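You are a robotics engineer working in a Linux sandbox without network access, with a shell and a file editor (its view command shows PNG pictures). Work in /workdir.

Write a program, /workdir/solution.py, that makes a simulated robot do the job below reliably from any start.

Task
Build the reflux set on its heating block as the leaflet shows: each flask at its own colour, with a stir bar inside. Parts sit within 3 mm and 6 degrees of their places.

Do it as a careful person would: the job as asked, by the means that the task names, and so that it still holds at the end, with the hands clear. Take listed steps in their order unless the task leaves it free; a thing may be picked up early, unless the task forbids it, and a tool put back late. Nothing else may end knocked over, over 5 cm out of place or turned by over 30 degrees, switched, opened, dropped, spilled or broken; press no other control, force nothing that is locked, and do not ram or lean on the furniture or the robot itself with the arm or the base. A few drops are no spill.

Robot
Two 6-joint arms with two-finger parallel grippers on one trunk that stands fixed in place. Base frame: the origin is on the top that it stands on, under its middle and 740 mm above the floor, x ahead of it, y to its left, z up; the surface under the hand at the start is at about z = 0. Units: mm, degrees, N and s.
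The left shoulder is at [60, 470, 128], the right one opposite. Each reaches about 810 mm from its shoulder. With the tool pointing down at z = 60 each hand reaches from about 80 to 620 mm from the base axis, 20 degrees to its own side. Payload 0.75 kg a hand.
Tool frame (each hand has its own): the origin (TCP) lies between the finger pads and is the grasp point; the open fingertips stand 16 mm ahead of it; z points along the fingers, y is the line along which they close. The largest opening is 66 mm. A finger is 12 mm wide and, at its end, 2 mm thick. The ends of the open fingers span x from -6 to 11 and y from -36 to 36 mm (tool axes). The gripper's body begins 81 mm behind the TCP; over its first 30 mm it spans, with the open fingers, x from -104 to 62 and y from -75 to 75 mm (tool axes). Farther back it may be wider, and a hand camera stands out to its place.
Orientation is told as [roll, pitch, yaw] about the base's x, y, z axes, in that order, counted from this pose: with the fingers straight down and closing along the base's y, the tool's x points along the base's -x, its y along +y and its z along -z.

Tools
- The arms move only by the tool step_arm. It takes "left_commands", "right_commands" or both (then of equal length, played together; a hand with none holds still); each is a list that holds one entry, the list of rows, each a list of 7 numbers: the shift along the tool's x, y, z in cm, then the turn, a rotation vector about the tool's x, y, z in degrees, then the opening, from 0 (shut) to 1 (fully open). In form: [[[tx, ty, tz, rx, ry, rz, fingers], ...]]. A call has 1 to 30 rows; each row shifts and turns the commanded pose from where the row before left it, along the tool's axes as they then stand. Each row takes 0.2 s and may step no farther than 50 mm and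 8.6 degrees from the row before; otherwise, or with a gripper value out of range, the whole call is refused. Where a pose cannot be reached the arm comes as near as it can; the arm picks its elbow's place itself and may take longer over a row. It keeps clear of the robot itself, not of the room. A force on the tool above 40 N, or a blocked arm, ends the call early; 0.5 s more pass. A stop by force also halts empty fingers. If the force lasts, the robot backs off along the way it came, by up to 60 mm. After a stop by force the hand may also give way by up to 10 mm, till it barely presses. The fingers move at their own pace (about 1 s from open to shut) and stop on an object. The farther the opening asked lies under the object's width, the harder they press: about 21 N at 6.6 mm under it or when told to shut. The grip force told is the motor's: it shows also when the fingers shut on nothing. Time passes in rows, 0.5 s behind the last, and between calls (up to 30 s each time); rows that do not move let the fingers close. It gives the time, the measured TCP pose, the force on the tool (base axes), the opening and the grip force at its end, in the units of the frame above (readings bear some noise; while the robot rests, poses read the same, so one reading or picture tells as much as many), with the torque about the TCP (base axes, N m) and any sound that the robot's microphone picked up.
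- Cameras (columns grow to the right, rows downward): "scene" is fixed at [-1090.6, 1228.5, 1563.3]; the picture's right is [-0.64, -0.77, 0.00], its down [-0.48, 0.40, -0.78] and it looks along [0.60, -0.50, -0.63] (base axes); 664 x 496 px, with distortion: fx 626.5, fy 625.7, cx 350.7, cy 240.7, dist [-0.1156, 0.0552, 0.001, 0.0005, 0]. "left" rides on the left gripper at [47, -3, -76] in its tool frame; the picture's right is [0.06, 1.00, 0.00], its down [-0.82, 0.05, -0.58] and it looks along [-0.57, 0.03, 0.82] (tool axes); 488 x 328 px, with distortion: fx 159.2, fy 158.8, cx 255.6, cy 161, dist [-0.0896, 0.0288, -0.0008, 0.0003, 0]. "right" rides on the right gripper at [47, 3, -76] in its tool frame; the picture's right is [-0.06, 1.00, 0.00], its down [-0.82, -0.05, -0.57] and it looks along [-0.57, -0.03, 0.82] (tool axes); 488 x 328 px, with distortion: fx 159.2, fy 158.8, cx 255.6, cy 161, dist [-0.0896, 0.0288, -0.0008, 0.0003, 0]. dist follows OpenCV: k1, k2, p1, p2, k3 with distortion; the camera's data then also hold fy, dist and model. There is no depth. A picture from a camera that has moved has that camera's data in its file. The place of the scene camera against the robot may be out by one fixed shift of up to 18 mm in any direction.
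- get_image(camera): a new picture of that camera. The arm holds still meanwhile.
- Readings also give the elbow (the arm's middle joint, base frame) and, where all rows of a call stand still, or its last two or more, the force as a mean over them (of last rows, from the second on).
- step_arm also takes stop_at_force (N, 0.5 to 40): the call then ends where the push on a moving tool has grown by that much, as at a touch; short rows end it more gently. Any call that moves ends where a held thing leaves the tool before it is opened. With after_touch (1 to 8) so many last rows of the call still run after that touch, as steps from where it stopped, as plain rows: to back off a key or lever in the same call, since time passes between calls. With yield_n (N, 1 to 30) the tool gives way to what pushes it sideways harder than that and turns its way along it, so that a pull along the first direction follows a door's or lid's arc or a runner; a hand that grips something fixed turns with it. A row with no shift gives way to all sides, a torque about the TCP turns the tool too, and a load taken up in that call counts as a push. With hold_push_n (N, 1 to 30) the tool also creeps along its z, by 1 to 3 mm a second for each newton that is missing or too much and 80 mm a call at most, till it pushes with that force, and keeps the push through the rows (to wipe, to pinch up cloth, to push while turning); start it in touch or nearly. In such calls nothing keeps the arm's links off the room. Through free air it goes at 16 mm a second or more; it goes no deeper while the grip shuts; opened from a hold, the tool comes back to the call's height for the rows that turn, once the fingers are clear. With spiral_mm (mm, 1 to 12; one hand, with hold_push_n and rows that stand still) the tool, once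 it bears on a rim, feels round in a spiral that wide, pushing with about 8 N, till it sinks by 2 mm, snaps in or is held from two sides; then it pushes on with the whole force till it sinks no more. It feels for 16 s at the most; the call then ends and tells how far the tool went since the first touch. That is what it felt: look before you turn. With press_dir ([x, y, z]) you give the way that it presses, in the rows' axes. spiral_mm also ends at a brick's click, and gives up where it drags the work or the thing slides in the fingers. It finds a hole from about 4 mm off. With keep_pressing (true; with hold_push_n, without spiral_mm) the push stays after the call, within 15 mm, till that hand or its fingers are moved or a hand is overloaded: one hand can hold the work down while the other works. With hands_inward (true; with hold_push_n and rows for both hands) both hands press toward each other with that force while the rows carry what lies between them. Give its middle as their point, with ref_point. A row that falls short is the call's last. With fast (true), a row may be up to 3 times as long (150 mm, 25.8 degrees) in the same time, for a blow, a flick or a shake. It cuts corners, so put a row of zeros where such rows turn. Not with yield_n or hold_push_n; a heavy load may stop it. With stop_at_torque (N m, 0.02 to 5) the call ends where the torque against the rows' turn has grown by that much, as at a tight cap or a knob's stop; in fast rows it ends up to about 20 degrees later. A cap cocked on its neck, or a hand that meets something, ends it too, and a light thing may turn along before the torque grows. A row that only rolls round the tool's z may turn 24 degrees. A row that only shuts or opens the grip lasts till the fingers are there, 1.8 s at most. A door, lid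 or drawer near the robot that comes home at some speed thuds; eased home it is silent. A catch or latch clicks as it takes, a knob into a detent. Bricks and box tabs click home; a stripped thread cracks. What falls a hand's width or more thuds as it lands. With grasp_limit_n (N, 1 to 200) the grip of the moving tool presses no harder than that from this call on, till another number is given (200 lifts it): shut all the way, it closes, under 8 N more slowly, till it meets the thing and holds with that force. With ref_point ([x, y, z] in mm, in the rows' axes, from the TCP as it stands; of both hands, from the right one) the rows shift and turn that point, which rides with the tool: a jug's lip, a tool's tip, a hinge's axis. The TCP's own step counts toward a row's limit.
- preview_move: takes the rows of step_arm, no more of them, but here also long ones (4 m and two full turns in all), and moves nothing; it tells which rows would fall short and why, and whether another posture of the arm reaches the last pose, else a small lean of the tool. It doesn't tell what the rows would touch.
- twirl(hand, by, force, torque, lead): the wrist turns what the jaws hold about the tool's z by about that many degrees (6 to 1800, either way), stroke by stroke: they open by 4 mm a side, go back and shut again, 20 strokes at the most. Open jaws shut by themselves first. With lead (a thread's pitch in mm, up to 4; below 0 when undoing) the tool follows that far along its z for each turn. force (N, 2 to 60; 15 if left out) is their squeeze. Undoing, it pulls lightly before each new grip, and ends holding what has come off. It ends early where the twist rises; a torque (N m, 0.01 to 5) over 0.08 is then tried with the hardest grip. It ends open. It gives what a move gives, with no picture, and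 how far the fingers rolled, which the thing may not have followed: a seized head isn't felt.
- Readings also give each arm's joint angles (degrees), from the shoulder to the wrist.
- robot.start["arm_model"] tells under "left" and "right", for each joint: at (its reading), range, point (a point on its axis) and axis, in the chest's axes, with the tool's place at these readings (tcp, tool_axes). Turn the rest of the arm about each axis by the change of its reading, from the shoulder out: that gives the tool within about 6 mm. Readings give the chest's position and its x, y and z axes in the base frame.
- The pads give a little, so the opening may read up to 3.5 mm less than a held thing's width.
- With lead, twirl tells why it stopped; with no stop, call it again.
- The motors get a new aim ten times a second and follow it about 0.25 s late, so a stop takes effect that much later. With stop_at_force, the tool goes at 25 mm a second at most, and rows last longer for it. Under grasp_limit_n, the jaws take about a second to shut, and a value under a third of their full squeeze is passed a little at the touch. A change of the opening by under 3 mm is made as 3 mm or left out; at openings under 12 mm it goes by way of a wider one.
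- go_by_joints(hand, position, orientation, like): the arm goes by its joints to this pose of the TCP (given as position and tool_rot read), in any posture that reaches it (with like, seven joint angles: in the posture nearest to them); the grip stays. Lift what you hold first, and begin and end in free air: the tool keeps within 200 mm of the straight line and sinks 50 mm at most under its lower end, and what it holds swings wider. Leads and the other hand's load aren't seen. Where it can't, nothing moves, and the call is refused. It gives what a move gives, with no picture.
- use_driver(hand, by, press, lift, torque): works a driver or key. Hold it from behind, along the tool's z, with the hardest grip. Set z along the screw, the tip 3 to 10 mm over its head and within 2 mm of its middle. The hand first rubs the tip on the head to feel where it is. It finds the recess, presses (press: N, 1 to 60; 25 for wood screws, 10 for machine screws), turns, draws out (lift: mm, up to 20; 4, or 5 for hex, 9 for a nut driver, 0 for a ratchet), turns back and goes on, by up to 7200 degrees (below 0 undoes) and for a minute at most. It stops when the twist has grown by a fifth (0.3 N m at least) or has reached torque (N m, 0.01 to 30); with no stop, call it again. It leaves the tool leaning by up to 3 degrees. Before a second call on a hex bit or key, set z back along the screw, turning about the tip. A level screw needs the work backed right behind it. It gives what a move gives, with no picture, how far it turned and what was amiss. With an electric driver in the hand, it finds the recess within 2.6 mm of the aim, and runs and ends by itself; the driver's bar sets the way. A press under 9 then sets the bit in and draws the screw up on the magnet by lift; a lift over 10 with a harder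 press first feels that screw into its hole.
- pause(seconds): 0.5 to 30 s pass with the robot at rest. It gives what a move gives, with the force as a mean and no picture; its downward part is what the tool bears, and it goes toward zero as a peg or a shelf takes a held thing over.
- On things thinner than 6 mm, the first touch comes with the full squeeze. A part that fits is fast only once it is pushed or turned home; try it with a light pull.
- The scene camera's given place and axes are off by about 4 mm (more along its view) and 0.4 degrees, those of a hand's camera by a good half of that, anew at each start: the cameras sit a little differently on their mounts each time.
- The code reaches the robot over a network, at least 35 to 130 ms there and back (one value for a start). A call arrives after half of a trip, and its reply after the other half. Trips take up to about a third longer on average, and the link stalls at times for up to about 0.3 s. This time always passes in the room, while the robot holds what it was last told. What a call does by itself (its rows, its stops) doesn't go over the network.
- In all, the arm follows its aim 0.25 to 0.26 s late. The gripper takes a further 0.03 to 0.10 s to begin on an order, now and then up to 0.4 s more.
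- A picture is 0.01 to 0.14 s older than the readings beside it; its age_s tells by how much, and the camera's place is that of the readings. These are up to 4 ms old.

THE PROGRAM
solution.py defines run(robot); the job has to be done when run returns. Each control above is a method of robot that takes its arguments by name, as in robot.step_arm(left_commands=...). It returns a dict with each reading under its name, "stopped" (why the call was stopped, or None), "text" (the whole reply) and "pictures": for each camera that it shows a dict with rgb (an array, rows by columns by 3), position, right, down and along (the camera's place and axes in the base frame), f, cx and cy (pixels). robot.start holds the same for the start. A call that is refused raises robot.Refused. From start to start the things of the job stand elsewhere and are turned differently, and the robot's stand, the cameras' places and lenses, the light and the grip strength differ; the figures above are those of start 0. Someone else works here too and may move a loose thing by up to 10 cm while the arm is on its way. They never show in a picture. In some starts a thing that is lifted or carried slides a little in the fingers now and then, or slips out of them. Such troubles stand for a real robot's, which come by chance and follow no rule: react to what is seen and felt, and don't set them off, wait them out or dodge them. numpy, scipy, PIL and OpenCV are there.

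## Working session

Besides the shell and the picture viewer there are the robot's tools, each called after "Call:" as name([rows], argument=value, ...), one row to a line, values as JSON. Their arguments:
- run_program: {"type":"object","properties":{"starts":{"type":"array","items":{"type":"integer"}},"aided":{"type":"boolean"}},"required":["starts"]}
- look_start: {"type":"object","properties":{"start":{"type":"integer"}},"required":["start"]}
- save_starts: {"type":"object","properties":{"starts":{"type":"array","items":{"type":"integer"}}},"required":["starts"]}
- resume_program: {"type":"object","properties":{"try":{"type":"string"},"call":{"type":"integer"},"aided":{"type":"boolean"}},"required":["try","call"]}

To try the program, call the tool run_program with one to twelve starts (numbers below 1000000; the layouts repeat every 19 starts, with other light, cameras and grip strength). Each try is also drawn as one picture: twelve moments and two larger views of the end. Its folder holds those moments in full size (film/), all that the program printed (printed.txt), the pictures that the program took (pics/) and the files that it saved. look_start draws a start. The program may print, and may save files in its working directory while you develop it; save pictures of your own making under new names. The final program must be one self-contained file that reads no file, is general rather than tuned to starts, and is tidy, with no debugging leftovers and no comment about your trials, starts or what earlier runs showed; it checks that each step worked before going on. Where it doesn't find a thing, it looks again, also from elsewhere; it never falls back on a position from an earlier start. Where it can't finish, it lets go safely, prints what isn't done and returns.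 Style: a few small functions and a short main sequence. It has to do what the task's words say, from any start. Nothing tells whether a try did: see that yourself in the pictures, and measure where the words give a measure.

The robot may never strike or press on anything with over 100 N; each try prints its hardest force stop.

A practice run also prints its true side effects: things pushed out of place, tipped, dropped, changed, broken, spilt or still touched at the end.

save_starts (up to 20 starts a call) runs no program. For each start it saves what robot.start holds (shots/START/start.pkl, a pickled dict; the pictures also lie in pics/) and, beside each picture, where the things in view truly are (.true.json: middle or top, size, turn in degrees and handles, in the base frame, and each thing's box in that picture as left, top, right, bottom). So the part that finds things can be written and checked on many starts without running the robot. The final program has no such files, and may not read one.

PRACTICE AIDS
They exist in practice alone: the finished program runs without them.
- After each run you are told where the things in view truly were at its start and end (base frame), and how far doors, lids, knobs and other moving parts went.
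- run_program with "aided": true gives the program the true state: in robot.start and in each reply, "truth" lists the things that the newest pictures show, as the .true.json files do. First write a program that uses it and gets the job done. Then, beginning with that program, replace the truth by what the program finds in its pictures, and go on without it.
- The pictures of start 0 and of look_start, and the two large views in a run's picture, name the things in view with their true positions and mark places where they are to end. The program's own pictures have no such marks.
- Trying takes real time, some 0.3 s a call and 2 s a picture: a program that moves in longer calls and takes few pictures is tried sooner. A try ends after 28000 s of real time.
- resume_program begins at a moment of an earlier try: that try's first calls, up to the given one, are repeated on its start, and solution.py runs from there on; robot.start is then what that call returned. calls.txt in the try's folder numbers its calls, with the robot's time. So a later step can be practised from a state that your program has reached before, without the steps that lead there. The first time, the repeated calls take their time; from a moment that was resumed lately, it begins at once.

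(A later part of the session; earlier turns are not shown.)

```bash
cd /workdir; sed -n 1,480p solution.py
```

```text
"""Builds the reflux set on its heating block, using the two hand cameras.

Lengths are in mm and angles in degrees. A pose is a 4 x 4 matrix; most functions also take stacks of them.
"""
from collections import Counter, namedtuple
from contextlib import suppress
from copy import copy
from itertools import permutations, product

import cv2
import numpy as np
from numpy.linalg import inv, norm
from scipy.ndimage import maximum_filter
from scipy.spatial.transform import Rotation

X, Y, Z = np.eye(3)


class Failed(Exception):
    """A step did not work; the text says what went wrong."""


class NoWay(Failed):
    """A move was not begun, since no clear way was found for it."""


# ---------------------------------------------------------------- poses

def pose(place=(0, 0, 0), turn=(0, 0, 0)):
    place, turn = np.broadcast_arrays(np.array(place, float), np.array(turn, float))
    out = np.tile(np.eye(4), (*place.shape[:-1], 1, 1))
    out[..., :3, :3] = Rotation.from_rotvec(np.radians(turn).reshape(-1, 3)).as_matrix().reshape(*place.shape, 3)
    out[..., :3, 3] = place
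    return out


def shift(axis, length):
    return pose(np.multiply.outer(length, axis))


def spin(axis, angle):
    return pose(turn=np.multiply.outer(angle, axis))


def carry(frame, points):
    return points @ frame[..., :3, :3].swapaxes(-1, -2) + frame[..., None, :3, 3]


def at(frame, point):
    return frame[..., :3, :3] @ point + frame[..., :3, 3]


def turn_of(frame):
    return Rotation.from_matrix(frame[:3, :3]).as_rotvec(degrees=True)


def unit(vectors):
    return vectors / (norm(vectors, axis=-1, keepdims=True) + 1e-9)


def tilt_of(frame):
    return np.degrees(np.arccos(np.clip(frame[..., 2, 2], -1, 1)))


def slant_of(frame):
    """The angle between a pose's z axis and the vertical, whichever end is up."""
    return 90 - np.abs(90 - tilt_of(frame))


# ---------------------------------------------------------------- kinematics

DOWN = spin(Y, 180)
UPPER_ARM, FOREARM = np.hypot(60, 300), 300
TOOL = pose((199.5, 0, 0), (0, 90, 0))
JOINT_LOW, JOINT_HIGH = np.array([[-170, -98, 20, -165, 16, -169], [170, 66, 150, 165, 121, 169]])


def leaning(heading, lean):
    """The fingers point down and lean toward the heading, with the camera on their underside."""
    return spin(Z, heading) @ spin(Y, -lean) @ DOWN


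def shoulder(side):
    return np.array([60, 470 * side, 127.9])


def links(side, joints):
    """Poses of the upper arm, the forearm and the tool."""
    q = np.moveaxis(joints, -1, 0)
    upper = pose(shoulder(side)) @ spin(Z, -side * q[0]) @ spin(Y, q[1])
    fore = upper @ pose((60, 0, 300)) @ spin(Y, q[2] - 90) @ spin(X, -side * q[3])
    return upper, fore, fore @ shift(X, FOREARM) @ spin(Y, q[4]) @ spin(X, -side * q[5]) @ TOOL


def solve(side, tool):
    """Joint angles for a tool pose, with the elbow up."""
    wrist = tool @ inv(TOOL)
    x, y, z = np.moveaxis(wrist[..., :3, 3] - shoulder(side), -1, 0)
    span = np.clip(np.sqrt(x * x + y * y + z * z), 10, UPPER_ARM + FOREARM - 0.01)
    heading, rise = np.degrees(np.arctan2(y, x)), np.degrees(np.arctan2(z, np.hypot(x, y)))
    upper = rise + np.degrees(np.arccos((span ** 2 + UPPER_ARM ** 2 - FOREARM ** 2) / (2 * span * UPPER_ARM)))
    fore = rise - np.degrees(np.arccos((span ** 2 + FOREARM ** 2 - UPPER_ARM ** 2) / (2 * span * FOREARM)))
    m = spin(Y, fore) @ spin(Z, -heading) @ wrist
    roll, bend, twist = np.degrees([np.arctan2(m[..., 1, 0], -m[..., 2, 0]), np.arccos(np.clip(m[..., 0, 0], -1, 1)),
                                    np.arctan2(m[..., 0, 1], m[..., 0, 2])])
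    lift = np.degrees(np.arctan2(300, 60)) - upper
    return np.stack([-side * heading, lift, 90 - lift - fore, -side * roll, bend, -side * twist], -1)


# ---------------------------------------------------------------- moving an arm

OPEN, SHUT = 66, 3.5
FRICTION = np.array([0.25, 0.58, 0.45, 0.14, 0.12, 0.28])  # how far each joint trails its aim while it turns
ARM_ERRORS = [0.5, 0.5, 0.5, 3, 2, 3] + [3, 3, 3, 0.15, 0.15, 0.15] + [5, 5, 1.5, 0.3, 0.3]  # usual sizes, see Arm.adopt


class Arm:
    """Keeps track of one arm's commanded and true joints and steers it through its friction."""

    def __init__(self, robot, name, side):
        self.robot, self.name, self.side = robot, name, side
        self.adopt(np.zeros(len(ARM_ERRORS)))
        self.sag, self.sense, self.bias = np.array([0, 1.0, 0.6, 0, 0, 0]), np.zeros(6), np.zeros(3)
        self.opening, self.load, self.hold, self.grip = OPEN, None, None, None  # grip: the load's pose in the tool frame
        self.read(robot.start)
        self.bias = robot.start["pictures"][name]["position"] - at(self.tool, (47, -2.8 * side, -75.7))
        place = np.add(robot.start[name + "_position"], 15 * Z)
        self.aim = solve(side, pose(place) @ DOWN)
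        self.read(robot.go_by_joints(hand=name, position=place.tolist(), orientation=[0, 0, 0]))

    def adopt(self, errors):
        """Takes on the errors of the joint readings, of the camera's place and of the arm's own place."""
        self.offset, self.mount = errors[:6], pose(errors[6:9], errors[9:12])
        self.base = pose(shoulder(self.side) + errors[12:15], (*errors[15:], 0)) @ pose(-shoulder(self.side))

    def links(self, joints):
        return [self.base @ link for link in links(self.side, joints)]

    def solve(self, tool):
        return solve(self.side, inv(self.base) @ tool)

    def read(self, reply):
        turn = Rotation.from_euler("xyz", reply[self.name + "_tool_rot"], degrees=True).as_rotvec(degrees=True)
        self.motors = solve(self.side, pose(reply[self.name + "_position"] + self.bias, turn) @ DOWN)
        self.gap, self.pressing = reply[self.name + "_finger_gap"], reply[self.name + "_wrist_force"][2] > 10

    @property
    def joints(self):
        return self.motors + self.offset

    @property
    def tool(self):
        return self.links(self.joints)[2]

    def send(self, aims, rest=2):
        """Runs through commanded joint angles, one a row, and rests for some rows."""
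        aims = [*aims, *rest * aims[-1:]]
        for first in range(0, len(aims), 30):
            tools = links(self.side, np.array([self.aim, *aims[first:first + 30]]))[2]
            rows = [[*(step[:3, 3] / 10).round(6).tolist(), *turn_of(step).round(6).tolist(), float(self.opening / OPEN)]
                    for step in inv(tools[:-1]) @ tools[1:]]
            reply = self.robot.step_arm(**{self.name + "_commands": [rows]})
            self.read(reply)
            self.aim = aims[first + len(rows) - 1]
            if "measured one" in reply["text"] or np.abs(self.aim - self.motors)[:3].max() > 5:
                self.aim, self.sense = self.motors, np.zeros(6)
            if reply["stopped"]:
                raise Failed(f"the {self.name} arm was stopped: {reply['stopped']}")

    def lead(self, change):
        """How far the aim has to be ahead of each joint for a change of their angles."""
        self.sense = np.where(np.abs(change) > 0.04, np.sign(change), self.sense)
        return self.sense * FRICTION

    def follow(self, path, pace=40):
        """Moves through true joint angles, at most pace mm a row, and learns how far the joints sag."""
        aims, before = [self.aim], self.joints
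        for start, goal in zip([before, *path], path):
            aim = goal - self.offset + self.lead(goal - start) - self.sag
            tools = links(self.side, np.linspace(aims[-1], aim, 13))[2]
            longest = max(max(norm(step[:3, 3]), 5.5 * norm(turn_of(step))) for step in inv(tools[:-1]) @ tools[1:])
            aims += list(np.linspace(aims[-1], aim, int(12 * longest / pace) + 2)[1:])
        self.send(aims[1:])
        turned = (self.joints - before) * self.sense > 0.3
        self.sag += turned * np.repeat((0.7, 0.25), 3) * (self.joints - path[-1]).clip(-0.6, 0.6)

    def slide(self, tool, pace=15):
        """Moves the tool along a straight line."""
        way = inv(self.tool) @ tool
        shares = np.linspace(0, 1, int(norm(way[:3, 3]) / pace) + 2)[1:, None]
        self.follow(self.solve(self.tool @ pose(shares * way[:3, 3], shares * turn_of(way))), pace)

    def nudge(self, change):
        """Turns the joints a little farther than they are aimed."""
        aim = self.aim - self.sense * FRICTION + change
        self.send(list(np.linspace(self.aim, aim + self.lead(change), 3)[1:]))

    def close_in(self, tool, point, way, halts):
        """Brings a point of the hand along a way toward its place in a tool pose, halting so many mm short of it.

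        The wrist, which has the least friction, takes up the errors across the way.
        """
        for halt in halts:
            error = at(tool, point) - at(self.tool, point)
            wanted = 0.7 * error + (0.3 * error @ way - halt) * way
            moves = np.array([10 * (self.solve(shift(way, 1) @ self.tool) - self.joints),
                              (0, 0, 0, 1, 0, -np.cos(np.radians(self.joints[4]))), (0, 0, 0, 0, 1, 0)])
            slopes = 100 * (at(self.links(self.joints + moves / 100)[2], point) - at(self.tool, point))
            self.nudge(np.linalg.solve(slopes @ slopes.T + 0.2 * np.eye(3), slopes @ wanted) @ moves)

    def lower(self, depth, push):
        """Goes straight down by depth, or until what it touches holds it back by push mm, and stops pressing."""
        sent, lag = 0, 0
        while lag < push and sent < depth:
            step, before = min(push + 1.5 - lag, depth - sent, 8), self.tool
            self.nudge(self.solve(shift(Z, -step) @ before) - self.joints)
            short = step - (before - self.tool)[2, 3]
            sent, lag = sent + step, short + (lag if short > step / 2 else 0)
        self.ease()

    def ease(self):
        """Aims at the place where the hand is, so that it no longer presses."""
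        self.sense = np.zeros(6)
        self.send([self.motors - self.sag], 1)

    def fingers(self, opening):
        self.opening = min(opening, OPEN)
        self.send([self.aim])

    def look(self):
        return View(self, self.robot.get_image(camera=self.name)["pictures"][self.name])


# ---------------------------------------------------------------- pictures and fitting shapes to them

GREY = np.float32(4096)  # the level at which a picture's usual grey is kept
FINGER = np.array([(10, 1, 10), (14, 30, -30), (28, 24, -50), (-5, 40, -62), (-50, 28, -78), (-30, 10, -44), (-3, 1, 15)])


class View:
    """A hand camera's picture with the fingers masked; its colours are read so that its usual grey is (1, 1, 1)."""

    def __init__(self, arm, picture):
        self.arm, self.motors = arm, arm.motors
        self.centre, self.focus = np.array([picture["cx"], picture["cy"]]) - 0.5, np.array([picture["f"], picture["fy"]])
        self.distortion = picture["dist"]
        axes = Rotation.from_matrix(np.transpose([picture[name] for name in ("right", "down", "along")]))
        self.on_tool = inv(links(arm.side, arm.motors)[2]) @ pose(picture["position"], axes.as_rotvec(degrees=True))
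        self.correct()
        rgb = cv2.GaussianBlur(np.float32(picture["rgb"]), (0, 0), 0.7) + 1
        self.clear = self.beside_fingers(rgb.max(2))
        free = rgb[self.clear > 0]
        grey = np.median(free / free.mean(1, keepdims=True), axis=0) * np.median(free.mean(1))
        self.rgb = np.uint16((GREY * rgb / grey).clip(0, 65535))

    def beside_fingers(self, level):
        """A mask of what lies outside the fingers' outlines and the dark patches that join them."""
        outlines = np.zeros(level.shape, np.uint8)
        for side in (1, -1):
            cv2.fillPoly(outlines, [np.int32(self.from_hand().project((FINGER + self.arm.gap / 2 * Y) * (1, side, 1)))], 1)
        dark = cv2.morphologyEx(np.uint8(level < 0.36 * np.percentile(level, 80)), cv2.MORPH_OPEN, np.ones((5, 5)))
        patches = cv2.connectedComponents(dark | outlines)[1]
        return cv2.erode(np.uint8(~np.isin(patches, patches[outlines > 0])), np.ones((3, 3)))

    def correct(self):
        self.tool = self.arm.links(self.motors + self.arm.offset)[2]
        self.camera = self.tool @ self.arm.mount @ self.on_tool

    def moved(self, change):
        other = copy(self)
        other.camera = change @ self.camera
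        return other

    def from_hand(self):
        """The same picture with the camera placed in the tool's frame, for what the hand holds."""
        return self.moved(inv(self.tool))

    def project(self, points):
        local = (points - self.camera[:3, 3]) @ self.camera[:3, :3]
        x, y = np.moveaxis(local[..., :2] / np.maximum(local[..., 2:], 0.3 * norm(local, axis=-1, keepdims=True)), -1, 0)
        k1, k2, p1, p2, k3 = self.distortion
        r = x * x + y * y
        scale = 1 + r * (k1 + r * (k2 + r * k3)) + 2 * (p1 * y + p2 * x)
        pixels = np.stack([x * scale + p2 * r, y * scale + p1 * r], -1) * self.focus + self.centre
        return np.where(local[..., 2:] > 0.35 * norm(local, axis=-1, keepdims=True), pixels, -1000)

    def sample(self, pixels):
        """Colours at a grid of pixels, and whether the room is seen there."""
        pixels = np.float32(pixels)
        if not pixels.size:
            return np.ones((*pixels.shape[:2], 3)), np.zeros(pixels.shape[:2], bool)
        return (cv2.remap(self.rgb, pixels, None, cv2.INTER_LINEAR, borderMode=cv2.BORDER_REPLICATE) / GREY,
                cv2.remap(self.clear, pixels, None, cv2.INTER_NEAREST) > 0)

    def hidden(self, points, solids, beyond=0.5):
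        sights = unit(self.camera[:3, 3] - points)[:, None] * (beyond + np.linspace(0, 11, 16)[:, None] ** 2)
        return distance(solids, points[:, None] + sights).min(1) < 0


def is_colour(tint):
    return np.abs(tint).max(1) > 0.5


def match(view, shape, frame, reach, solids=()):
    """Looks across each edge of the shape that no solid hides for the picture's edge, up to reach pixels away.

    An edge is a point, its direction, the way outward and a tint: how its inside differs in colour from its
    outside, or zero if that isn't known. Gives the points, the pixels found, the normals and weights.
    """
    points, along, outward, tint = shape.edges(at(inv(frame), view.camera[:3, 3]))
    pixels, ahead, beside = view.project(carry(frame, np.array([points, points + along / 9, points + outward / 9])))
    normals = unit(ahead - pixels)[:, ::-1] * (1, -1)
    normals *= np.where(((beside - pixels) * normals).sum(1, keepdims=True) < 0, -1, 1)
    steps = np.arange(-reach - 1, reach + 1.1, 0.5)
    colour, clear = view.sample(pixels[:, None] + normals[:, None] * steps[:, None])
    fall = (colour[:, :-2] - colour[:, 2:]) * (clear[:, :-2] & clear[:, 2:])[..., None]
    slope = np.where(tint.any(1)[:, None], np.einsum("nsc,nc->ns", fall, unit(tint)), norm(fall, axis=2))
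    middle, steps = slope[:, 1:-1], steps[2:-2]
    peaks = middle * ((middle >= slope[:, :-2]) & (middle >= slope[:, 2:]) & (slope[:, :-2] * slope[:, 2:] > 0))
    best, each = (np.sqrt(peaks.clip(0)) * np.exp(-0.5 * (steps / reach) ** 2)).argmax(1), np.arange(len(points))
    before, peak, after = (slope[each, best + k] for k in range(3))
    found = steps[best] + 0.25 * (before - after) / np.minimum(before - 2 * peak + after, -1e-6)
    weights = (peaks[each, best] / np.where(is_colour(tint), 0.05, 0.15)).clip(0, 1)
    seen = clear[:, np.abs(np.arange(clear.shape[1]) - clear.shape[1] // 2) <= 3].all(1)
    seen &= ~view.hidden(carry(frame, points), solids)
    weights[weights < 0.2] = 0
    return points[seen], (pixels + normals * found[:, None])[seen], normals[seen], weights[seen]


def misses(view, frame, matches):
    points, pixels, normals, _ = matches
    return ((view.project(carry(frame, points)) - pixels) * normals).sum(1)


def descend(errors, values, weights, slack, scale):
    """Robust least squares in which each value is expected to be zero within its slack."""
    for _ in range(3):
        now = errors(values)
        slopes = np.array([(errors(values + step) - now) / 0.01 for step in 0.01 * np.eye(len(values))])
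        weighted = slopes * weights / (1 + (now / scale) ** 2)
        information = weighted @ slopes.T + np.diag(1 / np.square(slack))
        values = values - np.linalg.solve(information, weighted @ now + values / np.square(slack))
    return values


def fit(shape, frame, views, slack, solids=(), axes=None, reaches=(5, 3, 2, 2)):
    """Moves a shape's pose until its edges lie on those of the views.

    slack says how far it may shift along and turn about the axes (by default the base's, through its middle).
    Gives the pose and the share of its edges that were found there.
    """
    axes = pose(at(frame, shape.middle)) if axes is None else axes
    values, solids = np.zeros(6), [solid for solid in solids if distance([solid], frame[:3, 3]) < 149]

    def placed(v):
        return axes @ pose(v[:3], v[3:]) @ inv(axes) @ frame

    for reach in reaches:
        found = [match(view, shape, placed(values), reach, solids) for view in views]
        weights = np.concatenate([m[3] for m in found])

        def errors(v):
            there = placed(v)
            return np.concatenate([misses(view, there, m) for view, m in zip(views, found)])

        values = descend(errors, values, weights, slack, reach / 4)
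    hits = (np.abs(errors(values)) < 0.8) & (weights > 0)
    return placed(values), hits.sum() / max(len(hits), min(20 * len(views), 40))


# ---------------------------------------------------------------- the heating block

TINTS = {"red": (2, -1, -1), "blue": (-1, 0, 1), "green": (-1, 2, -1), "yellow": (1, 1, -2), "pink": (3, -3, 0),
         "bright": (0.1, 0.1, 0.1), "dark": (-0.1, -0.1, -0.1), "plain": (0, 0, 0), "": (0, 0, 0)}
BLOCK_TOP, WELL_FLOOR = 62, 46
WELLS = {"red": 68, "blue": 0, "green": -68}
PROBE_HOLE = -120


class Block:
    """The block's edges. Its origin is on the table under the middle well; x points away from the labels."""

    middle = np.array([0, 0, BLOCK_TOP])

    def __init__(self):
        self.rows = []
        angles = np.radians(np.arange(0, 360, 15))
        for colour, y in WELLS.items():
            self.outline([(21.9 * np.cos(a), y + 21.9 * np.sin(a), BLOCK_TOP) for a in angles])
            label = (-38.6, -15.85), (-26.3, -15.85), (-26.3, 15.85), (-38.6, 15.85)
            self.outline([(x, y + aside, BLOCK_TOP) for x, aside in label], colour, closed=False, pitch=3)
        top, step = ((-1, -101.5), (1, -101.5), (1, 108.1), (-1, 108.1)), ((-1, -104), (-1, -137.2), (1, -137.2), (1, -104))
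        self.outline([(37.85 * a, y, BLOCK_TOP) for a, y in top], closed=False)
        self.outline([(37.85 * a, y, 58) for a, y in step], closed=False)
        self.outline([(60 * a, y, 32.3) for a, y in ((-1, -147), (1, -147), (1, 123), (-1, 123))])
        for low, high in ((-101, -85), (-51, -17), (17, 51), (85, 108)):
            self.outline([(-37.85, high, BLOCK_TOP), (-37.85, low, BLOCK_TOP)], closed=False)
        self.rows = np.array(self.rows).swapaxes(0, 1)

    def outline(self, corners, tint="", closed=True, pitch=7):
        corners = np.array(corners + corners[:closed], float)
        for a, b in zip(corners, corners[1:]):
            count = int(norm(b - a) / pitch) + 1
            self.rows += [(a + (b - a) * (k + 0.5) / count, unit(b - a), np.cross(unit(b - a), Z), TINTS[tint])
                          for k in range(count)]

    def edges(self, eye):
        points = self.rows[0]
        on_the_way = points + (eye - points) * ((BLOCK_TOP - 4 - points[:, 2:]) / (eye[2] - points[:, 2:]))
        hidden = (points[:, 2] < 40) & (np.abs(on_the_way[:, :2] - (0, -14)) < (40, 125)).all(1)
        return self.rows[:, ~hidden]


BLOCK = Block()
BLOCK_BULK = [((-60, -147, 0), (60, 123, 33)), ((-38, -138, 0), (38, 109, 62)), ((-12, -169, 0), (12, 145, 2)),
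              ((-5, -162, 0), (5, 138, 6)), ((-76, -128, 0), (-60, -102, 30))]


def showing(rgb, look):
    """How strongly pixels show a look: a brightness, or a hue that is 0 for grey and for other hues."""
    level = rgb.mean(-1)
    if look in ("bright", "dark"):
        return np.log(level.clip(0.3, 2.2)) * (1 if look == "bright" else -1)
    r, g, b = np.moveaxis(rgb, -1, 0) / (level + 0.15)
    if look == "pink":
        return 2 * np.minimum(r + b - 2 * g, 2 * (r - g)).clip(0, 0.25) * (np.maximum(r, b) - g < 0.45)
    return {"red": r - np.maximum(g, b) - np.abs(g - b), "green": g - np.maximum(r, b), "blue": b - np.maximum(r, g),
            "yellow": np.minimum(r, g) - b}[look].clip(0, 0.5)


def find_block(view):
    """The block's pose as one view has it, or None: first by its three labels, then by its edges."""
    x, y = np.meshgrid(np.arange(60, 480, 2.0), np.arange(-200, 320, 2.0), indexing="ij")
    colour, clear = view.sample(view.project(np.stack([x, y, np.full_like(x, BLOCK_TOP - 2)], -1)))
    marks = {name: cv2.blur(np.float32(showing(colour, name).clip(0, 0.25) * clear), (13, 7)) for name in WELLS}
    best = (0.06, None)
    for yaw in range(-30, 31, 2):
        steps = {name: np.int32(np.rint(-(spin(Z, yaw) @ [-33, well, 0, 0])[:2] / 2)) for name, well in WELLS.items()}
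        score = np.min([np.roll(marks[name], steps[name], (0, 1)) for name in WELLS], axis=0)
        score = cv2.blur(score, (5, 3))
        if score.max() > best[0]:
            best = (score.max(), pose((x.flat[score.argmax()], y.flat[score.argmax()], 0), yaw * Z))
    if best[1] is None:
        return None
    frame, share = fit(BLOCK, best[1], [view], (20, 20, 15, 4, 4, 4), reaches=(7, 6, 4, 3, 2, 2))
    return frame if share > 0.55 else None


def calibrate(arms, sightings):
    """Finds the joint offsets and camera places with which all (view, pose) sightings show one upright block."""
    first = sightings[0][1]
    guess = pose(first[:3, 3] * (1, 1, 0), turn_of(first) * Z)
    slack = [50, 50, 10] + 2 * ARM_ERRORS
    views, values = [view for view, _ in sightings], np.zeros(len(slack))
    found = [match(view, BLOCK, frame, 2) for view, frame in sightings]

    def adopt(v):
        for arm, own in zip(arms, np.split(v[3:], 2)):
            arm.adopt(own)
        for view in views:
            view.correct()
        return pose((v[0], v[1], 0)) @ guess @ spin(Z, v[2])

    def errors(v):
        block = adopt(v)
        return np.concatenate([misses(view, block, m) for view, m in zip(views, found)])

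    for scale in (20, 3, 0.7, 0.4):
        values = descend(errors, values, np.concatenate([m[3] for m in found]) / 2, slack, scale)
        if scale < 1:
            found = [match(view, BLOCK, adopt(values), 2) for view in views]
    return adopt(values)


# ---------------------------------------------------------------- the parts

Stance = namedtuple("Stance", "tilt foot look z sure")
Hold = namedtuple("Hold", "cost width bite tool")
```

Call:
run_program(starts=[389,390,391,392,393,394,395,396,397,398,399,400])

```text
start 389: the program ran to its end; ended at 1332 s after 808 calls; force stops 0; side effects: none; picture: runs/033_start389/film.png
truly, at the start (base frame, mm): red-banded flask middle [322.0, 360.0, 34.0], turned 18.0 degrees; short stir bar middle [251.0, 409.0, 4.0], turned -176.0 degrees; air condenser middle [431.0, -79.0, 70.0], turned -107.0 degrees; guard tube middle [365.0, 75.0, 34.0], turned 107.0 degrees; blue-banded flask middle [440.0, 383.0, 34.0], turned 84.0 degrees; short stir bar middle [298.0, 294.0, 4.0], turned -56.0 degrees; air condenser middle [416.0, -132.0, 70.0], turned -107.0 degrees; guard tube middle [178.0, -376.0, 34.0], turned -61.0 degrees; green-banded flask middle [360.0, 234.0, 34.0], turned 23.0 degrees; short stir bar middle [301.0, 230.0, 4.0], turned -31.0 degrees; air condenser middle [400.0, -185.0, 70.0], turned -107.0 degrees; guard tube middle [146.0, -140.0, 34.0], turned 62.0 degrees; dial thermometer middle [238.0, -390.0, 8.0], turned -91.0 degrees; condenser stand middle [416.0, -132.0, 15.0], turned -107.0 degrees; guard tube stand middle [218.0, -240.0, 17.0], turned -90.0 degrees; stir bar stand middle [208.0, 300.0, 7.0], turned -90.0 degrees
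truly, at the end (base frame, mm): red-banded flask middle [258.0, 131.0, 81.0], turned 27.0 degrees; air condenser middle [258.0, 62.0, 155.0], turned -75.0 degrees; guard tube middle [259.0, 62.0, 229.0], turned 122.0 degrees; blue-banded flask middle [259.0, 62.0, 81.0], turned 1.0 degrees; air condenser middle [258.0, 131.0, 155.0], turned -119.0 degrees; guard tube middle [259.0, -5.0, 229.0], turned 56.0 degrees; green-banded flask middle [259.0, -6.0, 81.0], turned -38.0 degrees; air condenser middle [259.0, -5.0, 155.0], turned 67.0 degrees; guard tube middle [258.0, 132.0, 229.0], turned 107.0 degrees; dial thermometer middle [258.0, -58.0, 69.0], turned 179.0 degrees; stir bar stand middle [208.0, 300.0, 7.0], turned -90.0 degrees; guard tube stand middle [218.0, -240.0, 17.0], turned -90.0 degrees; condenser stand middle [416.0, -132.0, 15.0], turned -107.0 degrees
Trying again, since the condenser cannot be brought to its place.
The reflux set is built.

start 390: the program ran to its end; ended at 1208 s after 739 calls; force stops 0; side effects: none; picture: runs/033_start390/film.png
truly, at the start (base frame, mm): red-banded flask middle [336.0, 317.0, 34.0], turned 175.0 degrees; short stir bar middle [166.0, 190.0, 4.0], turned -47.0 degrees; air condenser middle [368.0, -263.0, 70.0], turned -65.0 degrees; guard tube middle [410.0, 79.0, 34.0], turned -55.0 degrees; blue-banded flask middle [538.0, 321.0, 34.0], turned -145.0 degrees; short stir bar middle [185.0, 314.0, 4.0], turned 37.0 degrees; air condenser middle [391.0, -313.0, 70.0], turned -65.0 degrees; guard tube middle [400.0, -58.0, 34.0], turned -11.0 degrees; green-banded flask middle [505.0, 192.0, 34.0], turned -170.0 degrees; short stir bar middle [419.0, 125.0, 4.0], turned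 93.0 degrees; air condenser middle [414.0, -363.0, 70.0], turned -65.0 degrees; guard tube middle [67.0, -259.0, 34.0], turned -5.0 degrees; dial thermometer middle [98.0, -115.0, 9.0], turned 2.0 degrees; stir bar stand middle [258.0, 250.0, 7.0], turned -90.0 degrees; guard tube stand middle [140.0, -175.0, 17.0], turned -120.0 degrees; condenser stand middle [391.0, -313.0, 15.0], turned -65.0 degrees
truly, at the end (base frame, mm): red-banded flask middle [307.0, 81.0, 81.0], turned -169.0 degrees; air condenser middle [309.0, 12.0, 155.0], turned 5.0 degrees; guard tube middle [307.0, 81.0, 229.0], turned -72.0 degrees; blue-banded flask middle [309.0, 12.0, 81.0], turned 152.0 degrees; short stir bar middle [313.0, -53.0, 54.0], turned -62.0 degrees; air condenser middle [309.0, -55.0, 155.0], turned -51.0 degrees; guard tube middle [309.0, -56.0, 229.0], turned -1.0 degrees; green-banded flask middle [309.0, -56.0, 81.0], turned 158.0 degrees; air condenser middle [307.0, 81.0, 155.0], turned -48.0 degrees; guard tube middle [309.0, 12.0, 229.0], turned -121.0 degrees; dial thermometer middle [308.0, -108.0, 69.0], turned -148.0 degrees; condenser stand middle [391.0, -313.0, 15.0], turned -65.0 degrees; stir bar stand middle [258.0, 250.0, 7.0], turned -90.0 degrees; guard tube stand middle [140.0, -175.0, 17.0], turned -120.0 degrees
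The reflux set is built.

start 391: the program ran to its end; ended at 1235 s after 754 calls; force stops 0; side effects: none; picture: runs/033_start391/film.png
truly, at the start (base frame, mm): red-banded flask middle [479.0, 283.0, 34.0], turned -118.0 degrees; short stir bar middle [146.0, 282.0, 4.0], turned -85.0 degrees; air condenser middle [374.0, -104.0, 70.0], turned -102.0 degrees; guard tube middle [451.0, 43.0, 34.0], turned 114.0 degrees; blue-banded flask middle [266.0, 486.0, 34.0], turned -55.0 degrees; short stir bar middle [75.0, 272.0, 4.0], turned -16.0 degrees; air condenser middle [362.0, -158.0, 70.0], turned -102.0 degrees; guard tube middle [105.0, -70.0, 11.0], turned 96.0 degrees; green-banded flask middle [407.0, 239.0, 34.0], turned 91.0 degrees; short stir bar middle [186.0, 238.0, 4.0], turned 118.0 degrees; air condenser middle [351.0, -211.0, 70.0], turned -102.0 degrees; guard tube middle [272.0, -307.0, 34.0], turned -23.0 degrees; dial thermometer middle [454.0, -215.0, 8.0], turned 7.0 degrees; condenser stand middle [362.0, -158.0, 15.0], turned -102.0 degrees; guard tube stand middle [168.0, -148.0, 17.0], turned -99.0 degrees; stir bar stand middle [258.0, 350.0, 7.0], turned -90.0 degrees
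truly, at the end (base frame, mm): red-banded flask middle [307.0, 181.0, 81.0], turned -157.0 degrees; air condenser middle [308.0, 45.0, 155.0], turned -78.0 degrees; guard tube middle [307.0, 181.0, 229.0], turned 83.0 degrees; blue-banded flask middle [307.0, 113.0, 81.0], turned -61.0 degrees; air condenser middle [307.0, 113.0, 155.0], turned -126.0 degrees; guard tube middle [308.0, 46.0, 229.0], turned 9.0 degrees; green-banded flask middle [308.0, 45.0, 81.0], turned 82.0 degrees; air condenser middle [307.0, 181.0, 155.0], turned -137.0 degrees; guard tube middle [307.0, 113.0, 229.0], turned 101.0 degrees; dial thermometer middle [308.0, -8.0, 69.0], turned 140.0 degrees; stir bar stand middle [258.0, 350.0, 7.0], turned -90.0 degrees; condenser stand middle [363.0, -158.0, 15.0], turned -103.0 degrees; guard tube stand middle [168.0, -148.0, 17.0], turned -99.0 degrees
The reflux set is built.

start 392: the program ran to its end; ended at 1240 s after 758 calls; force stops 0; side effects: none; picture: runs/033_start392/film.png
truly, at the start (base frame, mm): red-banded flask middle [347.0, 339.0, 34.0], turned -97.0 degrees; short stir bar middle [402.0, 435.0, 4.0], turned 117.0 degrees; air condenser middle [393.0, -113.0, 70.0], turned -94.0 degrees; guard tube middle [426.0, -39.0, 34.0], turned -98.0 degrees; blue-banded flask middle [308.0, 513.0, 34.0], turned -42.0 degrees; short stir bar middle [114.0, 305.0, 4.0], turned 50.0 degrees; air condenser middle [389.0, -167.0, 70.0], turned -94.0 degrees; guard tube middle [315.0, -193.0, 34.0], turned 25.0 degrees; green-banded flask middle [426.0, 205.0, 34.0], turned -25.0 degrees; short stir bar middle [99.0, 207.0, 4.0], turned 42.0 degrees; air condenser middle [385.0, -222.0, 70.0],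 turned -94.0 degrees; guard tube middle [461.0, -144.0, 34.0], turned -62.0 degrees; dial thermometer middle [212.0, -291.0, 39.0], turned 163.0 degrees; condenser stand middle [389.0, -167.0, 15.0], turned -94.0 degrees; guard tube stand middle [163.0, -207.0, 17.0], turned -62.0 degrees; stir bar stand middle [258.0, 350.0, 7.0], turned -90.0 degrees
truly, at the end (base frame, mm): red-banded flask middle [309.0, 180.0, 81.0], turned -96.0 degrees; air condenser middle [309.0, 180.0, 155.0], turned 16.0 degrees; guard tube middle [309.0, 43.0, 229.0], turned -92.0 degrees; blue-banded flask middle [309.0, 112.0, 81.0], turned -174.0 degrees; air condenser middle [309.0, 112.0, 155.0], turned -11.0 degrees; guard tube middle [309.0, 180.0, 229.0], turned 161.0 degrees; green-banded flask middle [309.0, 43.0, 81.0], turned -52.0 degrees; air condenser middle [309.0, 43.0, 155.0], turned -109.0 degrees; guard tube middle [309.0, 112.0, 229.0], turned -56.0 degrees; dial thermometer middle [308.0, -8.0, 69.0], turned 124.0 degrees; stir bar stand middle [258.0, 350.0, 7.0], turned -90.0 degrees; guard tube stand middle [163.0, -207.0, 17.0], turned -62.0 degrees; condenser stand middle [389.0, -167.0, 15.0], turned -94.0 degrees; reflux leaflet middle [606.0, 224.0, 133.0], turned -99.0 degrees
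The reflux set is built.

start 393: the program ran to its end; ended at 1433 s after 852 calls; force stops 0; side effects: none; picture: runs/033_start393/film.png
truly, at the start (base frame, mm): red-banded flask middle [338.0, 257.0, 34.0], turned 3.0 degrees; short stir bar middle [381.0, 318.0, 4.0], turned -4.0 degrees; air condenser middle [313.0, -190.0, 70.0], turned -79.0 degrees; guard tube middle [376.0, 15.0, 11.0], turned 88.0 degrees; blue-banded flask middle [317.0, 460.0, 34.0], turned 88.0 degrees; short stir bar middle [304.0, 297.0, 4.0], turned -100.0 degrees; air condenser middle [323.0, -244.0, 70.0], turned -79.0 degrees; guard tube middle [335.0, -90.0, 34.0], turned 175.0 degrees; green-banded flask middle [383.0, 135.0, 34.0], turned -115.0 degrees; short stir bar middle [150.0, 152.0, 4.0], turned 162.0 degrees; air condenser middle [334.0, -298.0, 70.0], turned -79.0 degrees; guard tube middle [419.0, -263.0, 34.0], turned -117.0 degrees; dial thermometer middle [61.0, -270.0, 9.0], turned -138.0 degrees; condenser stand middle [323.0, -244.0, 15.0], turned -79.0 degrees; guard tube stand middle [99.0, -233.0, 17.0], turned -60.0 degrees; stir bar stand middle [208.0, 300.0, 7.0], turned -90.0 degrees
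truly, at the end (base frame, mm): red-banded flask middle [259.0, 130.0, 81.0], turned 2.0 degrees; air condenser middle [259.0, 130.0, 155.0], turned 7.0 degrees; guard tube middle [259.0, -5.0, 229.0], turned -119.0 degrees; blue-banded flask middle [259.0, 62.0, 81.0], turned -50.0 degrees; air condenser middle [259.0, 62.0, 155.0], turned 17.0 degrees; guard tube middle [259.0, 62.0, 229.0], turned 155.0 degrees; green-banded flask middle [259.0, -5.0, 81.0], turned -154.0 degrees; air condenser middle [259.0, -5.0, 155.0], turned -98.0 degrees; guard tube middle [259.0, 130.0, 229.0], turned -19.0 degrees; dial thermometer middle [258.0, -58.0, 69.0], turned 101.0 degrees; stir bar stand middle [208.0, 300.0, 7.0], turned -90.0 degrees; condenser stand middle [323.0, -244.0, 15.0], turned -79.0 degrees; guard tube stand middle [99.0, -233.0, 17.0], turned -60.0 degrees
Trying again, since the green flask is not in front of the fingers.
Trying again, since the green flask is no longer where it was.
The reflux set is built.

start 394: the program ran to its end; ended at 1210 s after 742 calls; force stops 0; side effects: none; picture: runs/033_start394/film.png
truly, at the start (base frame, mm): red-banded flask middle [375.0, 334.0, 34.0], turned 1.0 degrees; short stir bar middle [305.0, 288.0, 4.0], turned -176.0 degrees; air condenser middle [310.0, -179.0, 70.0], turned -94.0 degrees; guard tube middle [403.0, -265.0, 34.0], turned -91.0 degrees; blue-banded flask middle [427.0, 466.0, 34.0], turned 127.0 degrees; short stir bar middle [364.0, 288.0, 4.0], turned 63.0 degrees; air condenser middle [306.0, -234.0, 70.0], turned -94.0 degrees; guard tube middle [112.0, -322.0, 34.0], turned -94.0 degrees; green-banded flask middle [363.0, 217.0, 34.0], turned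 -1.0 degrees; short stir bar middle [384.0, 155.0, 4.0], turned -159.0 degrees; air condenser middle [303.0, -289.0, 70.0], turned -94.0 degrees; guard tube middle [387.0, 3.0, 34.0], turned 54.0 degrees; dial thermometer middle [411.0, -219.0, 9.0], turned 171.0 degrees; condenser stand middle [306.0, -234.0, 15.0], turned -94.0 degrees; reflux leaflet middle [571.0, 16.0, 133.0], turned -89.0 degrees; guard tube stand middle [170.0, -249.0, 17.0], turned -105.0 degrees
truly, at the end (base frame, mm): red-banded flask middle [259.0, 131.0, 81.0], turned -17.0 degrees; air condenser middle [259.0, 131.0, 155.0], turned 1.0 degrees; guard tube middle [259.0, 131.0, 229.0], turned 27.0 degrees; blue-banded flask middle [259.0, 62.0, 81.0], turned 37.0 degrees; air condenser middle [259.0, 63.0, 155.0], turned 9.0 degrees; guard tube middle [258.0, -5.0, 229.0], turned 178.0 degrees; green-banded flask middle [258.0, -5.0, 81.0], turned 1.0 degrees; air condenser middle [258.0, -5.0, 155.0], turned -123.0 degrees; guard tube middle [259.0, 63.0, 229.0], turned 63.0 degrees; dial thermometer middle [258.0, -58.0, 69.0], turned -179.0 degrees; stir bar stand middle [208.0, 300.0, 7.0], turned -90.0 degrees; condenser stand middle [306.0, -234.0, 15.0], turned -94.0 degrees; guard tube stand middle [170.0, -249.0, 17.0], turned -105.0 degrees
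The reflux set is built.

start 395: the program ran to its end; ended at 1200 s after 733 calls; force stops 0; side effects: none; picture: runs/033_start395/film.png
truly, at the start (base frame, mm): red-banded flask middle [349.0, 300.0, 34.0], turned -126.0 degrees; short stir bar middle [180.0, 371.0, 18.0], turned -63.0 degrees; air condenser middle [343.0, -172.0, 70.0], turned -94.0 degrees; guard tube middle [272.0, -174.0, 34.0], turned 130.0 degrees; blue-banded flask middle [374.0, 402.0, 34.0], turned -171.0 degrees; short stir bar middle [291.0, 237.0, 4.0], turned -43.0 degrees; air condenser middle [339.0, -227.0, 70.0], turned -94.0 degrees; guard tube middle [268.0, -221.0, 11.0], turned -90.0 degrees; green-banded flask middle [385.0, 81.0, 34.0], turned 94.0 degrees; short stir bar middle [138.0, 110.0, 4.0], turned -70.0 degrees; air condenser middle [335.0, -282.0, 70.0], turned -94.0 degrees; guard tube middle [353.0, -86.0, 34.0], turned 16.0 degrees; dial thermometer middle [141.0, -268.0, 9.0], turned -18.0 degrees; condenser stand middle [339.0, -227.0, 15.0], turned -94.0 degrees; reflux leaflet middle [542.0, 118.0, 133.0], turned -87.0 degrees; guard tube stand middle [218.0, -240.0, 17.0], turned -90.0 degrees
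truly, at the end (base frame, mm): red-banded flask middle [259.0, 130.0, 81.0], turned -132.0 degrees; air condenser middle [259.0, 130.0, 155.0], turned -2.0 degrees; guard tube middle [259.0, 62.0, 229.0], turned 177.0 degrees; blue-banded flask middle [259.0, 62.0, 81.0], turned 97.0 degrees; air condenser middle [259.0, 62.0, 155.0], turned 0.0 degrees; guard tube middle [259.0, -5.0, 229.0], turned 8.0 degrees; green-banded flask middle [259.0, -5.0, 81.0], turned 71.0 degrees; air condenser middle [259.0, -5.0, 155.0], turned -116.0 degrees; guard tube middle [259.0, 130.0, 229.0], turned -6.0 degrees; dial thermometer middle [258.0, -58.0, 69.0], turned -176.0 degrees; stir bar stand middle [198.0, 335.0, 7.0], turned -64.0 degrees; guard tube stand middle [215.0, -238.0, 17.0], turned -92.0 degrees; condenser stand middle [339.0, -227.0, 15.0], turned -94.0 degrees
The reflux set is built.

start 396: the program ran to its end; ended at 1233 s after 766 calls; force stops 0; side effects: none; picture: runs/033_start396/film.png
truly, at the start (base frame, mm): red-banded flask middle [336.0, 388.0, 34.0], turned -66.0 degrees; short stir bar middle [121.0, 267.0, 4.0], turned -170.0 degrees; air condenser middle [453.0, -74.0, 70.0], turned -93.0 degrees; guard tube middle [281.0, -188.0, 11.0], turned -130.0 degrees; blue-banded flask middle [325.0, 461.0, 34.0], turned -156.0 degrees; short stir bar middle [121.0, 321.0, 4.0], turned 47.0 degrees; air condenser middle [450.0, -129.0, 70.0], turned -93.0 degrees; guard tube middle [413.0, -323.0, 34.0], turned -65.0 degrees; green-banded flask middle [439.0, 179.0, 34.0], turned -67.0 degrees; short stir bar middle [275.0, 246.0, 4.0], turned -51.0 degrees; air condenser middle [448.0, -184.0, 70.0], turned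 -93.0 degrees; guard tube middle [453.0, -290.0, 34.0], turned 8.0 degrees; dial thermometer middle [38.0, -270.0, 9.0], turned 88.0 degrees; stir bar stand middle [258.0, 350.0, 7.0], turned -90.0 degrees; guard tube stand middle [168.0, -208.0, 17.0], turned -124.0 degrees; condenser stand middle [450.0, -129.0, 15.0], turned -93.0 degrees
truly, at the end (base frame, mm): red-banded flask middle [309.0, 180.0, 81.0], turned -64.0 degrees; air condenser middle [309.0, 179.0, 155.0], turned 14.0 degrees; guard tube middle [309.0, 45.0, 229.0], turned 22.0 degrees; blue-banded flask middle [307.0, 113.0, 81.0], turned -147.0 degrees; air condenser middle [307.0, 113.0, 155.0], turned -20.0 degrees; guard tube middle [307.0, 113.0, 229.0], turned -100.0 degrees; green-banded flask middle [309.0, 45.0, 81.0], turned -82.0 degrees; air condenser middle [309.0, 45.0, 155.0], turned -69.0 degrees; guard tube middle [309.0, 179.0, 229.0], turned 135.0 degrees; dial thermometer middle [308.0, -8.0, 69.0], turned 179.0 degrees; stir bar stand middle [258.0, 350.0, 7.0], turned -90.0 degrees; guard tube stand middle [168.0, -208.0, 17.0], turned -124.0 degrees
The reflux set is built.

start 397: the program ran to its end; ended at 1270 s after 786 calls; force stops 0; side effects: none; picture: runs/033_start397/film.png
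truly, at the start (base frame, mm): red-banded flask middle [348.0, 269.0, 34.0], turned 63.0 degrees; short stir bar middle [169.0, 366.0, 18.0], turned -95.0 degrees; air condenser middle [275.0, -209.0, 70.0], turned -91.0 degrees; guard tube middle [164.0, -124.0, 28.0], turned 131.0 degrees; blue-banded flask middle [302.0, 425.0, 34.0], turned 88.0 degrees; short stir bar middle [-15.0, 267.0, 4.0], turned 157.0 degrees; air condenser middle [274.0, -264.0, 70.0], turned -91.0 degrees; guard tube middle [287.0, -70.0, 34.0], turned -42.0 degrees; green-banded flask middle [321.0, 141.0, 34.0], turned 164.0 degrees; short stir bar middle [136.0, 212.0, 4.0], turned 111.0 degrees; air condenser middle [273.0, -319.0, 70.0], turned -91.0 degrees; guard tube middle [282.0, 13.0, 34.0], turned -114.0 degrees; dial thermometer middle [331.0, -75.0, 9.0], turned 136.0 degrees; condenser stand middle [274.0, -264.0, 15.0], turned -91.0 degrees; reflux leaflet middle [556.0, 14.0, 133.0], turned -91.0 degrees; guard tube stand middle [168.0, -240.0, 17.0], turned -90.0 degrees
truly, at the end (base frame, mm): red-banded flask middle [208.0, 131.0, 81.0], turned 43.0 degrees; air condenser middle [208.0, 131.0, 155.0], turned 4.0 degrees; guard tube middle [208.0, -5.0, 229.0], turned -140.0 degrees; blue-banded flask middle [209.0, 63.0, 81.0], turned -29.0 degrees; air condenser middle [209.0, 63.0, 155.0], turned 2.0 degrees; guard tube middle [208.0, 131.0, 229.0], turned -107.0 degrees; green-banded flask middle [208.0, -6.0, 81.0], turned 117.0 degrees; short stir bar middle [198.0, -1.0, 54.0], turned -19.0 degrees; air condenser middle [208.0, -5.0, 155.0], turned -109.0 degrees; guard tube middle [209.0, 63.0, 229.0], turned -90.0 degrees; dial thermometer middle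 [208.0, -58.0, 69.0], turned 170.0 degrees; stir bar stand middle [165.0, 326.0, 7.0], turned -94.0 degrees; condenser stand middle [274.0, -264.0, 15.0], turned -92.0 degrees; guard tube stand middle [168.0, -240.0, 17.0], turned -90.0 degrees
The reflux set is built.

start 398: the program ran to its end; ended at 1212 s after 729 calls; force stops 0; side effects: none; picture: runs/033_start398/film.png
truly, at the start (base frame, mm): red-banded flask middle [426.0, 260.0, 34.0], turned 132.0 degrees; short stir bar middle [371.0, 323.0, 4.0], turned 99.0 degrees; air condenser middle [339.0, -197.0, 70.0], turned -69.0 degrees; guard tube middle [394.0, 120.0, 34.0], turned 137.0 degrees; blue-banded flask middle [457.0, 424.0, 34.0], turned -32.0 degrees; short stir bar middle [148.0, 196.0, 4.0], turned -99.0 degrees; air condenser middle [359.0, -249.0, 70.0], turned -69.0 degrees; guard tube middle [239.0, -354.0, 34.0], turned 125.0 degrees; green-banded flask middle [334.0, 235.0, 34.0], turned -48.0 degrees; short stir bar middle [284.0, 265.0, 4.0], turned -46.0 degrees; air condenser middle [378.0, -300.0, 70.0], turned -69.0 degrees; guard tube middle [397.0, -51.0, 34.0], turned 33.0 degrees; dial thermometer middle [330.0, -58.0, 9.0], turned 6.0 degrees; stir bar stand middle [208.0, 300.0, 7.0], turned -90.0 degrees; guard tube stand middle [222.0, -257.0, 17.0], turned -104.0 degrees; condenser stand middle [359.0, -249.0, 15.0], turned -69.0 degrees
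truly, at the end (base frame, mm): red-banded flask middle [259.0, 131.0, 81.0], turned 95.0 degrees; air condenser middle [257.0, 63.0, 155.0], turned -4.0 degrees; guard tube middle [259.0, 131.0, 229.0], turned 113.0 degrees; blue-banded flask middle [257.0, 63.0, 81.0], turned -116.0 degrees; air condenser middle [258.0, -5.0, 155.0], turned -75.0 degrees; guard tube middle [258.0, 63.0, 229.0], turned 96.0 degrees; green-banded flask middle [258.0, -6.0, 81.0], turned -109.0 degrees; air condenser middle [259.0, 131.0, 155.0], turned -86.0 degrees; guard tube middle [258.0, -5.0, 229.0], turned 48.0 degrees; dial thermometer middle [258.0, -58.0, 69.0], turned 118.0 degrees; stir bar stand middle [208.0, 300.0, 7.0], turned -90.0 degrees; guard tube stand middle [222.0, -257.0, 17.0], turned -104.0 degrees; condenser stand middle [358.0, -249.0, 15.0], turned -69.0 degrees
The reflux set is built.

start 399: the program ran to its end; ended at 1224 s after 723 calls; force stops 0; side effects: none; picture: runs/033_start399/film.png
truly, at the start (base frame, mm): red-banded flask middle [363.0, 362.0, 34.0], turned 108.0 degrees; short stir bar middle [231.0, 376.0, 4.0], turned -156.0 degrees; air condenser middle [388.0, -200.0, 70.0], turned -96.0 degrees; guard tube middle [266.0, -178.0, 34.0], turned -111.0 degrees; blue-banded flask middle [285.0, 516.0, 34.0], turned 126.0 degrees; short stir bar middle [312.0, 271.0, 4.0], turned -27.0 degrees; air condenser middle [382.0, -255.0, 70.0], turned -96.0 degrees; guard tube middle [400.0, 67.0, 34.0], turned 143.0 degrees; green-banded flask middle [381.0, 147.0, 34.0], turned -126.0 degrees; short stir bar middle [74.0, 218.0, 4.0], turned -118.0 degrees; air condenser middle [376.0, -309.0, 70.0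], turned -96.0 degrees; guard tube middle [281.0, -356.0, 34.0], turned 161.0 degrees; dial thermometer middle [367.0, -86.0, 9.0], turned -94.0 degrees; condenser stand middle [382.0, -255.0, 15.0], turned -96.0 degrees; guard tube stand middle [218.0, -240.0, 17.0], turned -90.0 degrees; reflux leaflet middle [568.0, 124.0, 133.0], turned -86.0 degrees
truly, at the end (base frame, mm): red-banded flask middle [259.0, 131.0, 81.0], turned 87.0 degrees; air condenser middle [259.0, 131.0, 155.0], turned 11.0 degrees; guard tube middle [258.0, -5.0, 229.0], turned -162.0 degrees; blue-banded flask middle [259.0, 63.0, 81.0], turned -12.0 degrees; air condenser middle [258.0, -5.0, 155.0], turned -21.0 degrees; guard tube middle [259.0, 131.0, 229.0], turned 152.0 degrees; green-banded flask middle [258.0, -5.0, 81.0], turned -145.0 degrees; air condenser middle [259.0, 63.0, 155.0], turned -105.0 degrees; guard tube middle [259.0, 63.0, 229.0], turned -55.0 degrees; dial thermometer middle [258.0, -58.0, 69.0], turned -155.0 degrees; guard tube stand middle [218.0, -240.0, 17.0], turned -90.0 degrees; condenser stand middle [382.0, -255.0, 15.0], turned -96.0 degrees; stir bar stand middle [123.0, 216.0, 7.0], turned -116.0 degrees
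The reflux set is built.

start 400: the program ran to its end; ended at 1260 s after 726 calls; force stops 0; side effects: none; picture: runs/033_start400/film.png
truly, at the start (base frame, mm): red-banded flask middle [291.0, 271.0, 34.0], turned -98.0 degrees; short stir bar middle [309.0, 381.0, 4.0], turned 142.0 degrees; air condenser middle [284.0, -149.0, 70.0], turned -86.0 degrees; guard tube middle [72.0, -187.0, 34.0], turned 175.0 degrees; blue-banded flask middle [251.0, 366.0, 34.0], turned 98.0 degrees; short stir bar middle [12.0, 222.0, 4.0], turned -33.0 degrees; air condenser middle [288.0, -204.0, 70.0], turned -86.0 degrees; guard tube middle [320.0, -355.0, 34.0], turned -111.0 degrees; green-banded flask middle [395.0, 138.0, 34.0], turned -158.0 degrees; short stir bar middle [225.0, 216.0, 4.0], turned -98.0 degrees; air condenser middle [291.0, -259.0, 70.0], turned -86.0 degrees; guard tube middle [60.0, -257.0, 34.0], turned 18.0 degrees; dial thermometer middle [387.0, -105.0, 8.0], turned -156.0 degrees; condenser stand middle [288.0, -204.0, 15.0], turned -86.0 degrees; reflux leaflet middle [557.0, 55.0, 133.0], turned -90.0 degrees; guard tube stand middle [168.0, -240.0, 17.0], turned -90.0 degrees
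truly, at the end (base frame, mm): red-banded flask middle [209.0, 129.0, 81.0], turned -93.0 degrees; air condenser middle [209.0, 129.0, 155.0], turned 22.0 degrees; guard tube middle [209.0, 63.0, 229.0], turned -146.0 degrees; blue-banded flask middle [209.0, 63.0, 81.0], turned 112.0 degrees; air condenser middle [207.0, -6.0, 155.0], turned -31.0 degrees; guard tube middle [209.0, 129.0, 229.0], turned -149.0 degrees; green-banded flask middle [207.0, -6.0, 81.0], turned -178.0 degrees; air condenser middle [209.0, 63.0, 155.0], turned -98.0 degrees; guard tube middle [207.0, -6.0, 229.0], turned -63.0 degrees; dial thermometer middle [208.0, -58.0, 69.0], turned 140.0 degrees; stir bar stand middle [158.0, 300.0, 7.0], turned -90.0 degrees; guard tube stand middle [168.0, -240.0, 17.0], turned -90.0 degrees; condenser stand middle [288.0, -204.0, 15.0], turned -86.0 degrees
The reflux set is built.
```

```bash
cd /workdir; cd dev; cat necks.py; python3 necks.py 33
```

```text
"contact sheet of the last down-the-neck picture of each flask in an unaided run"
import sys,glob,json,os,cv2,numpy as np
B=json.load(open('blocks.json'));rows=[]
for d in sorted(glob.glob('/workdir/runs/%03d_start*'%int(sys.argv[1]))):
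    s=int(d.split('start')[1]);J=sorted(glob.glob(d+'/pics/*.json'),key=lambda f:int(os.path.basename(f).split('_')[0]))
    b=B[str(s%19)] if isinstance(B,dict) else B[s%19];bx,by=np.round((b[0]-8)/50)*50+8,np.round((b[1]-13)/50)*50+13;C={}
    for f in J:
        j=json.load(open(f));p=np.array(j['position']);a=np.array(j['along']);n=int(os.path.basename(f).split('_')[0])
        for k,y in enumerate((68,0,-68)):
            w=np.array([bx,by+y,115.])
            if 'scene' not in f and n>230 and 225<p[2]<285 and np.hypot(*(p-w)[:2])<30 and -.96<a[2]<-.6 and (k not in C or n-C[k][0]<6): C[k]=(n,f,j,w)
    row=[]
    for k in range(3):
        t=np.zeros((150,150,3),np.uint8)
        if k in C:
            n,f,j,w=C[k];l=np.array([j['right'],j['down'],j['along']])@(w-j['position']);x=l[:2]/l[2];r=x@x;x=x*(1+j['dist'][0]*r+j['dist'][1]*r*r)*j['f']+(j['cx'],j['cy'])
            t=cv2.resize(cv2.getRectSubPix(cv2.imread(f[:-4]+'png'),(56,56),tuple(map(float,x))),(150,150),interpolation=cv2.INTER_CUBIC)
        cv2.putText(t,str(s),(2,12),0,.45,(0,255,255));row.append(t)
    rows.append(np.hstack(row+[np.zeros((150,10,3),np.uint8)]))
rows+=[rows[0]*0]*(-len(rows)%3)
cv2.imwrite('/tmp/necks.png',np.vstack([np.hstack(rows[i:i+3]) for i in range(0,len(rows),3)]))
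```

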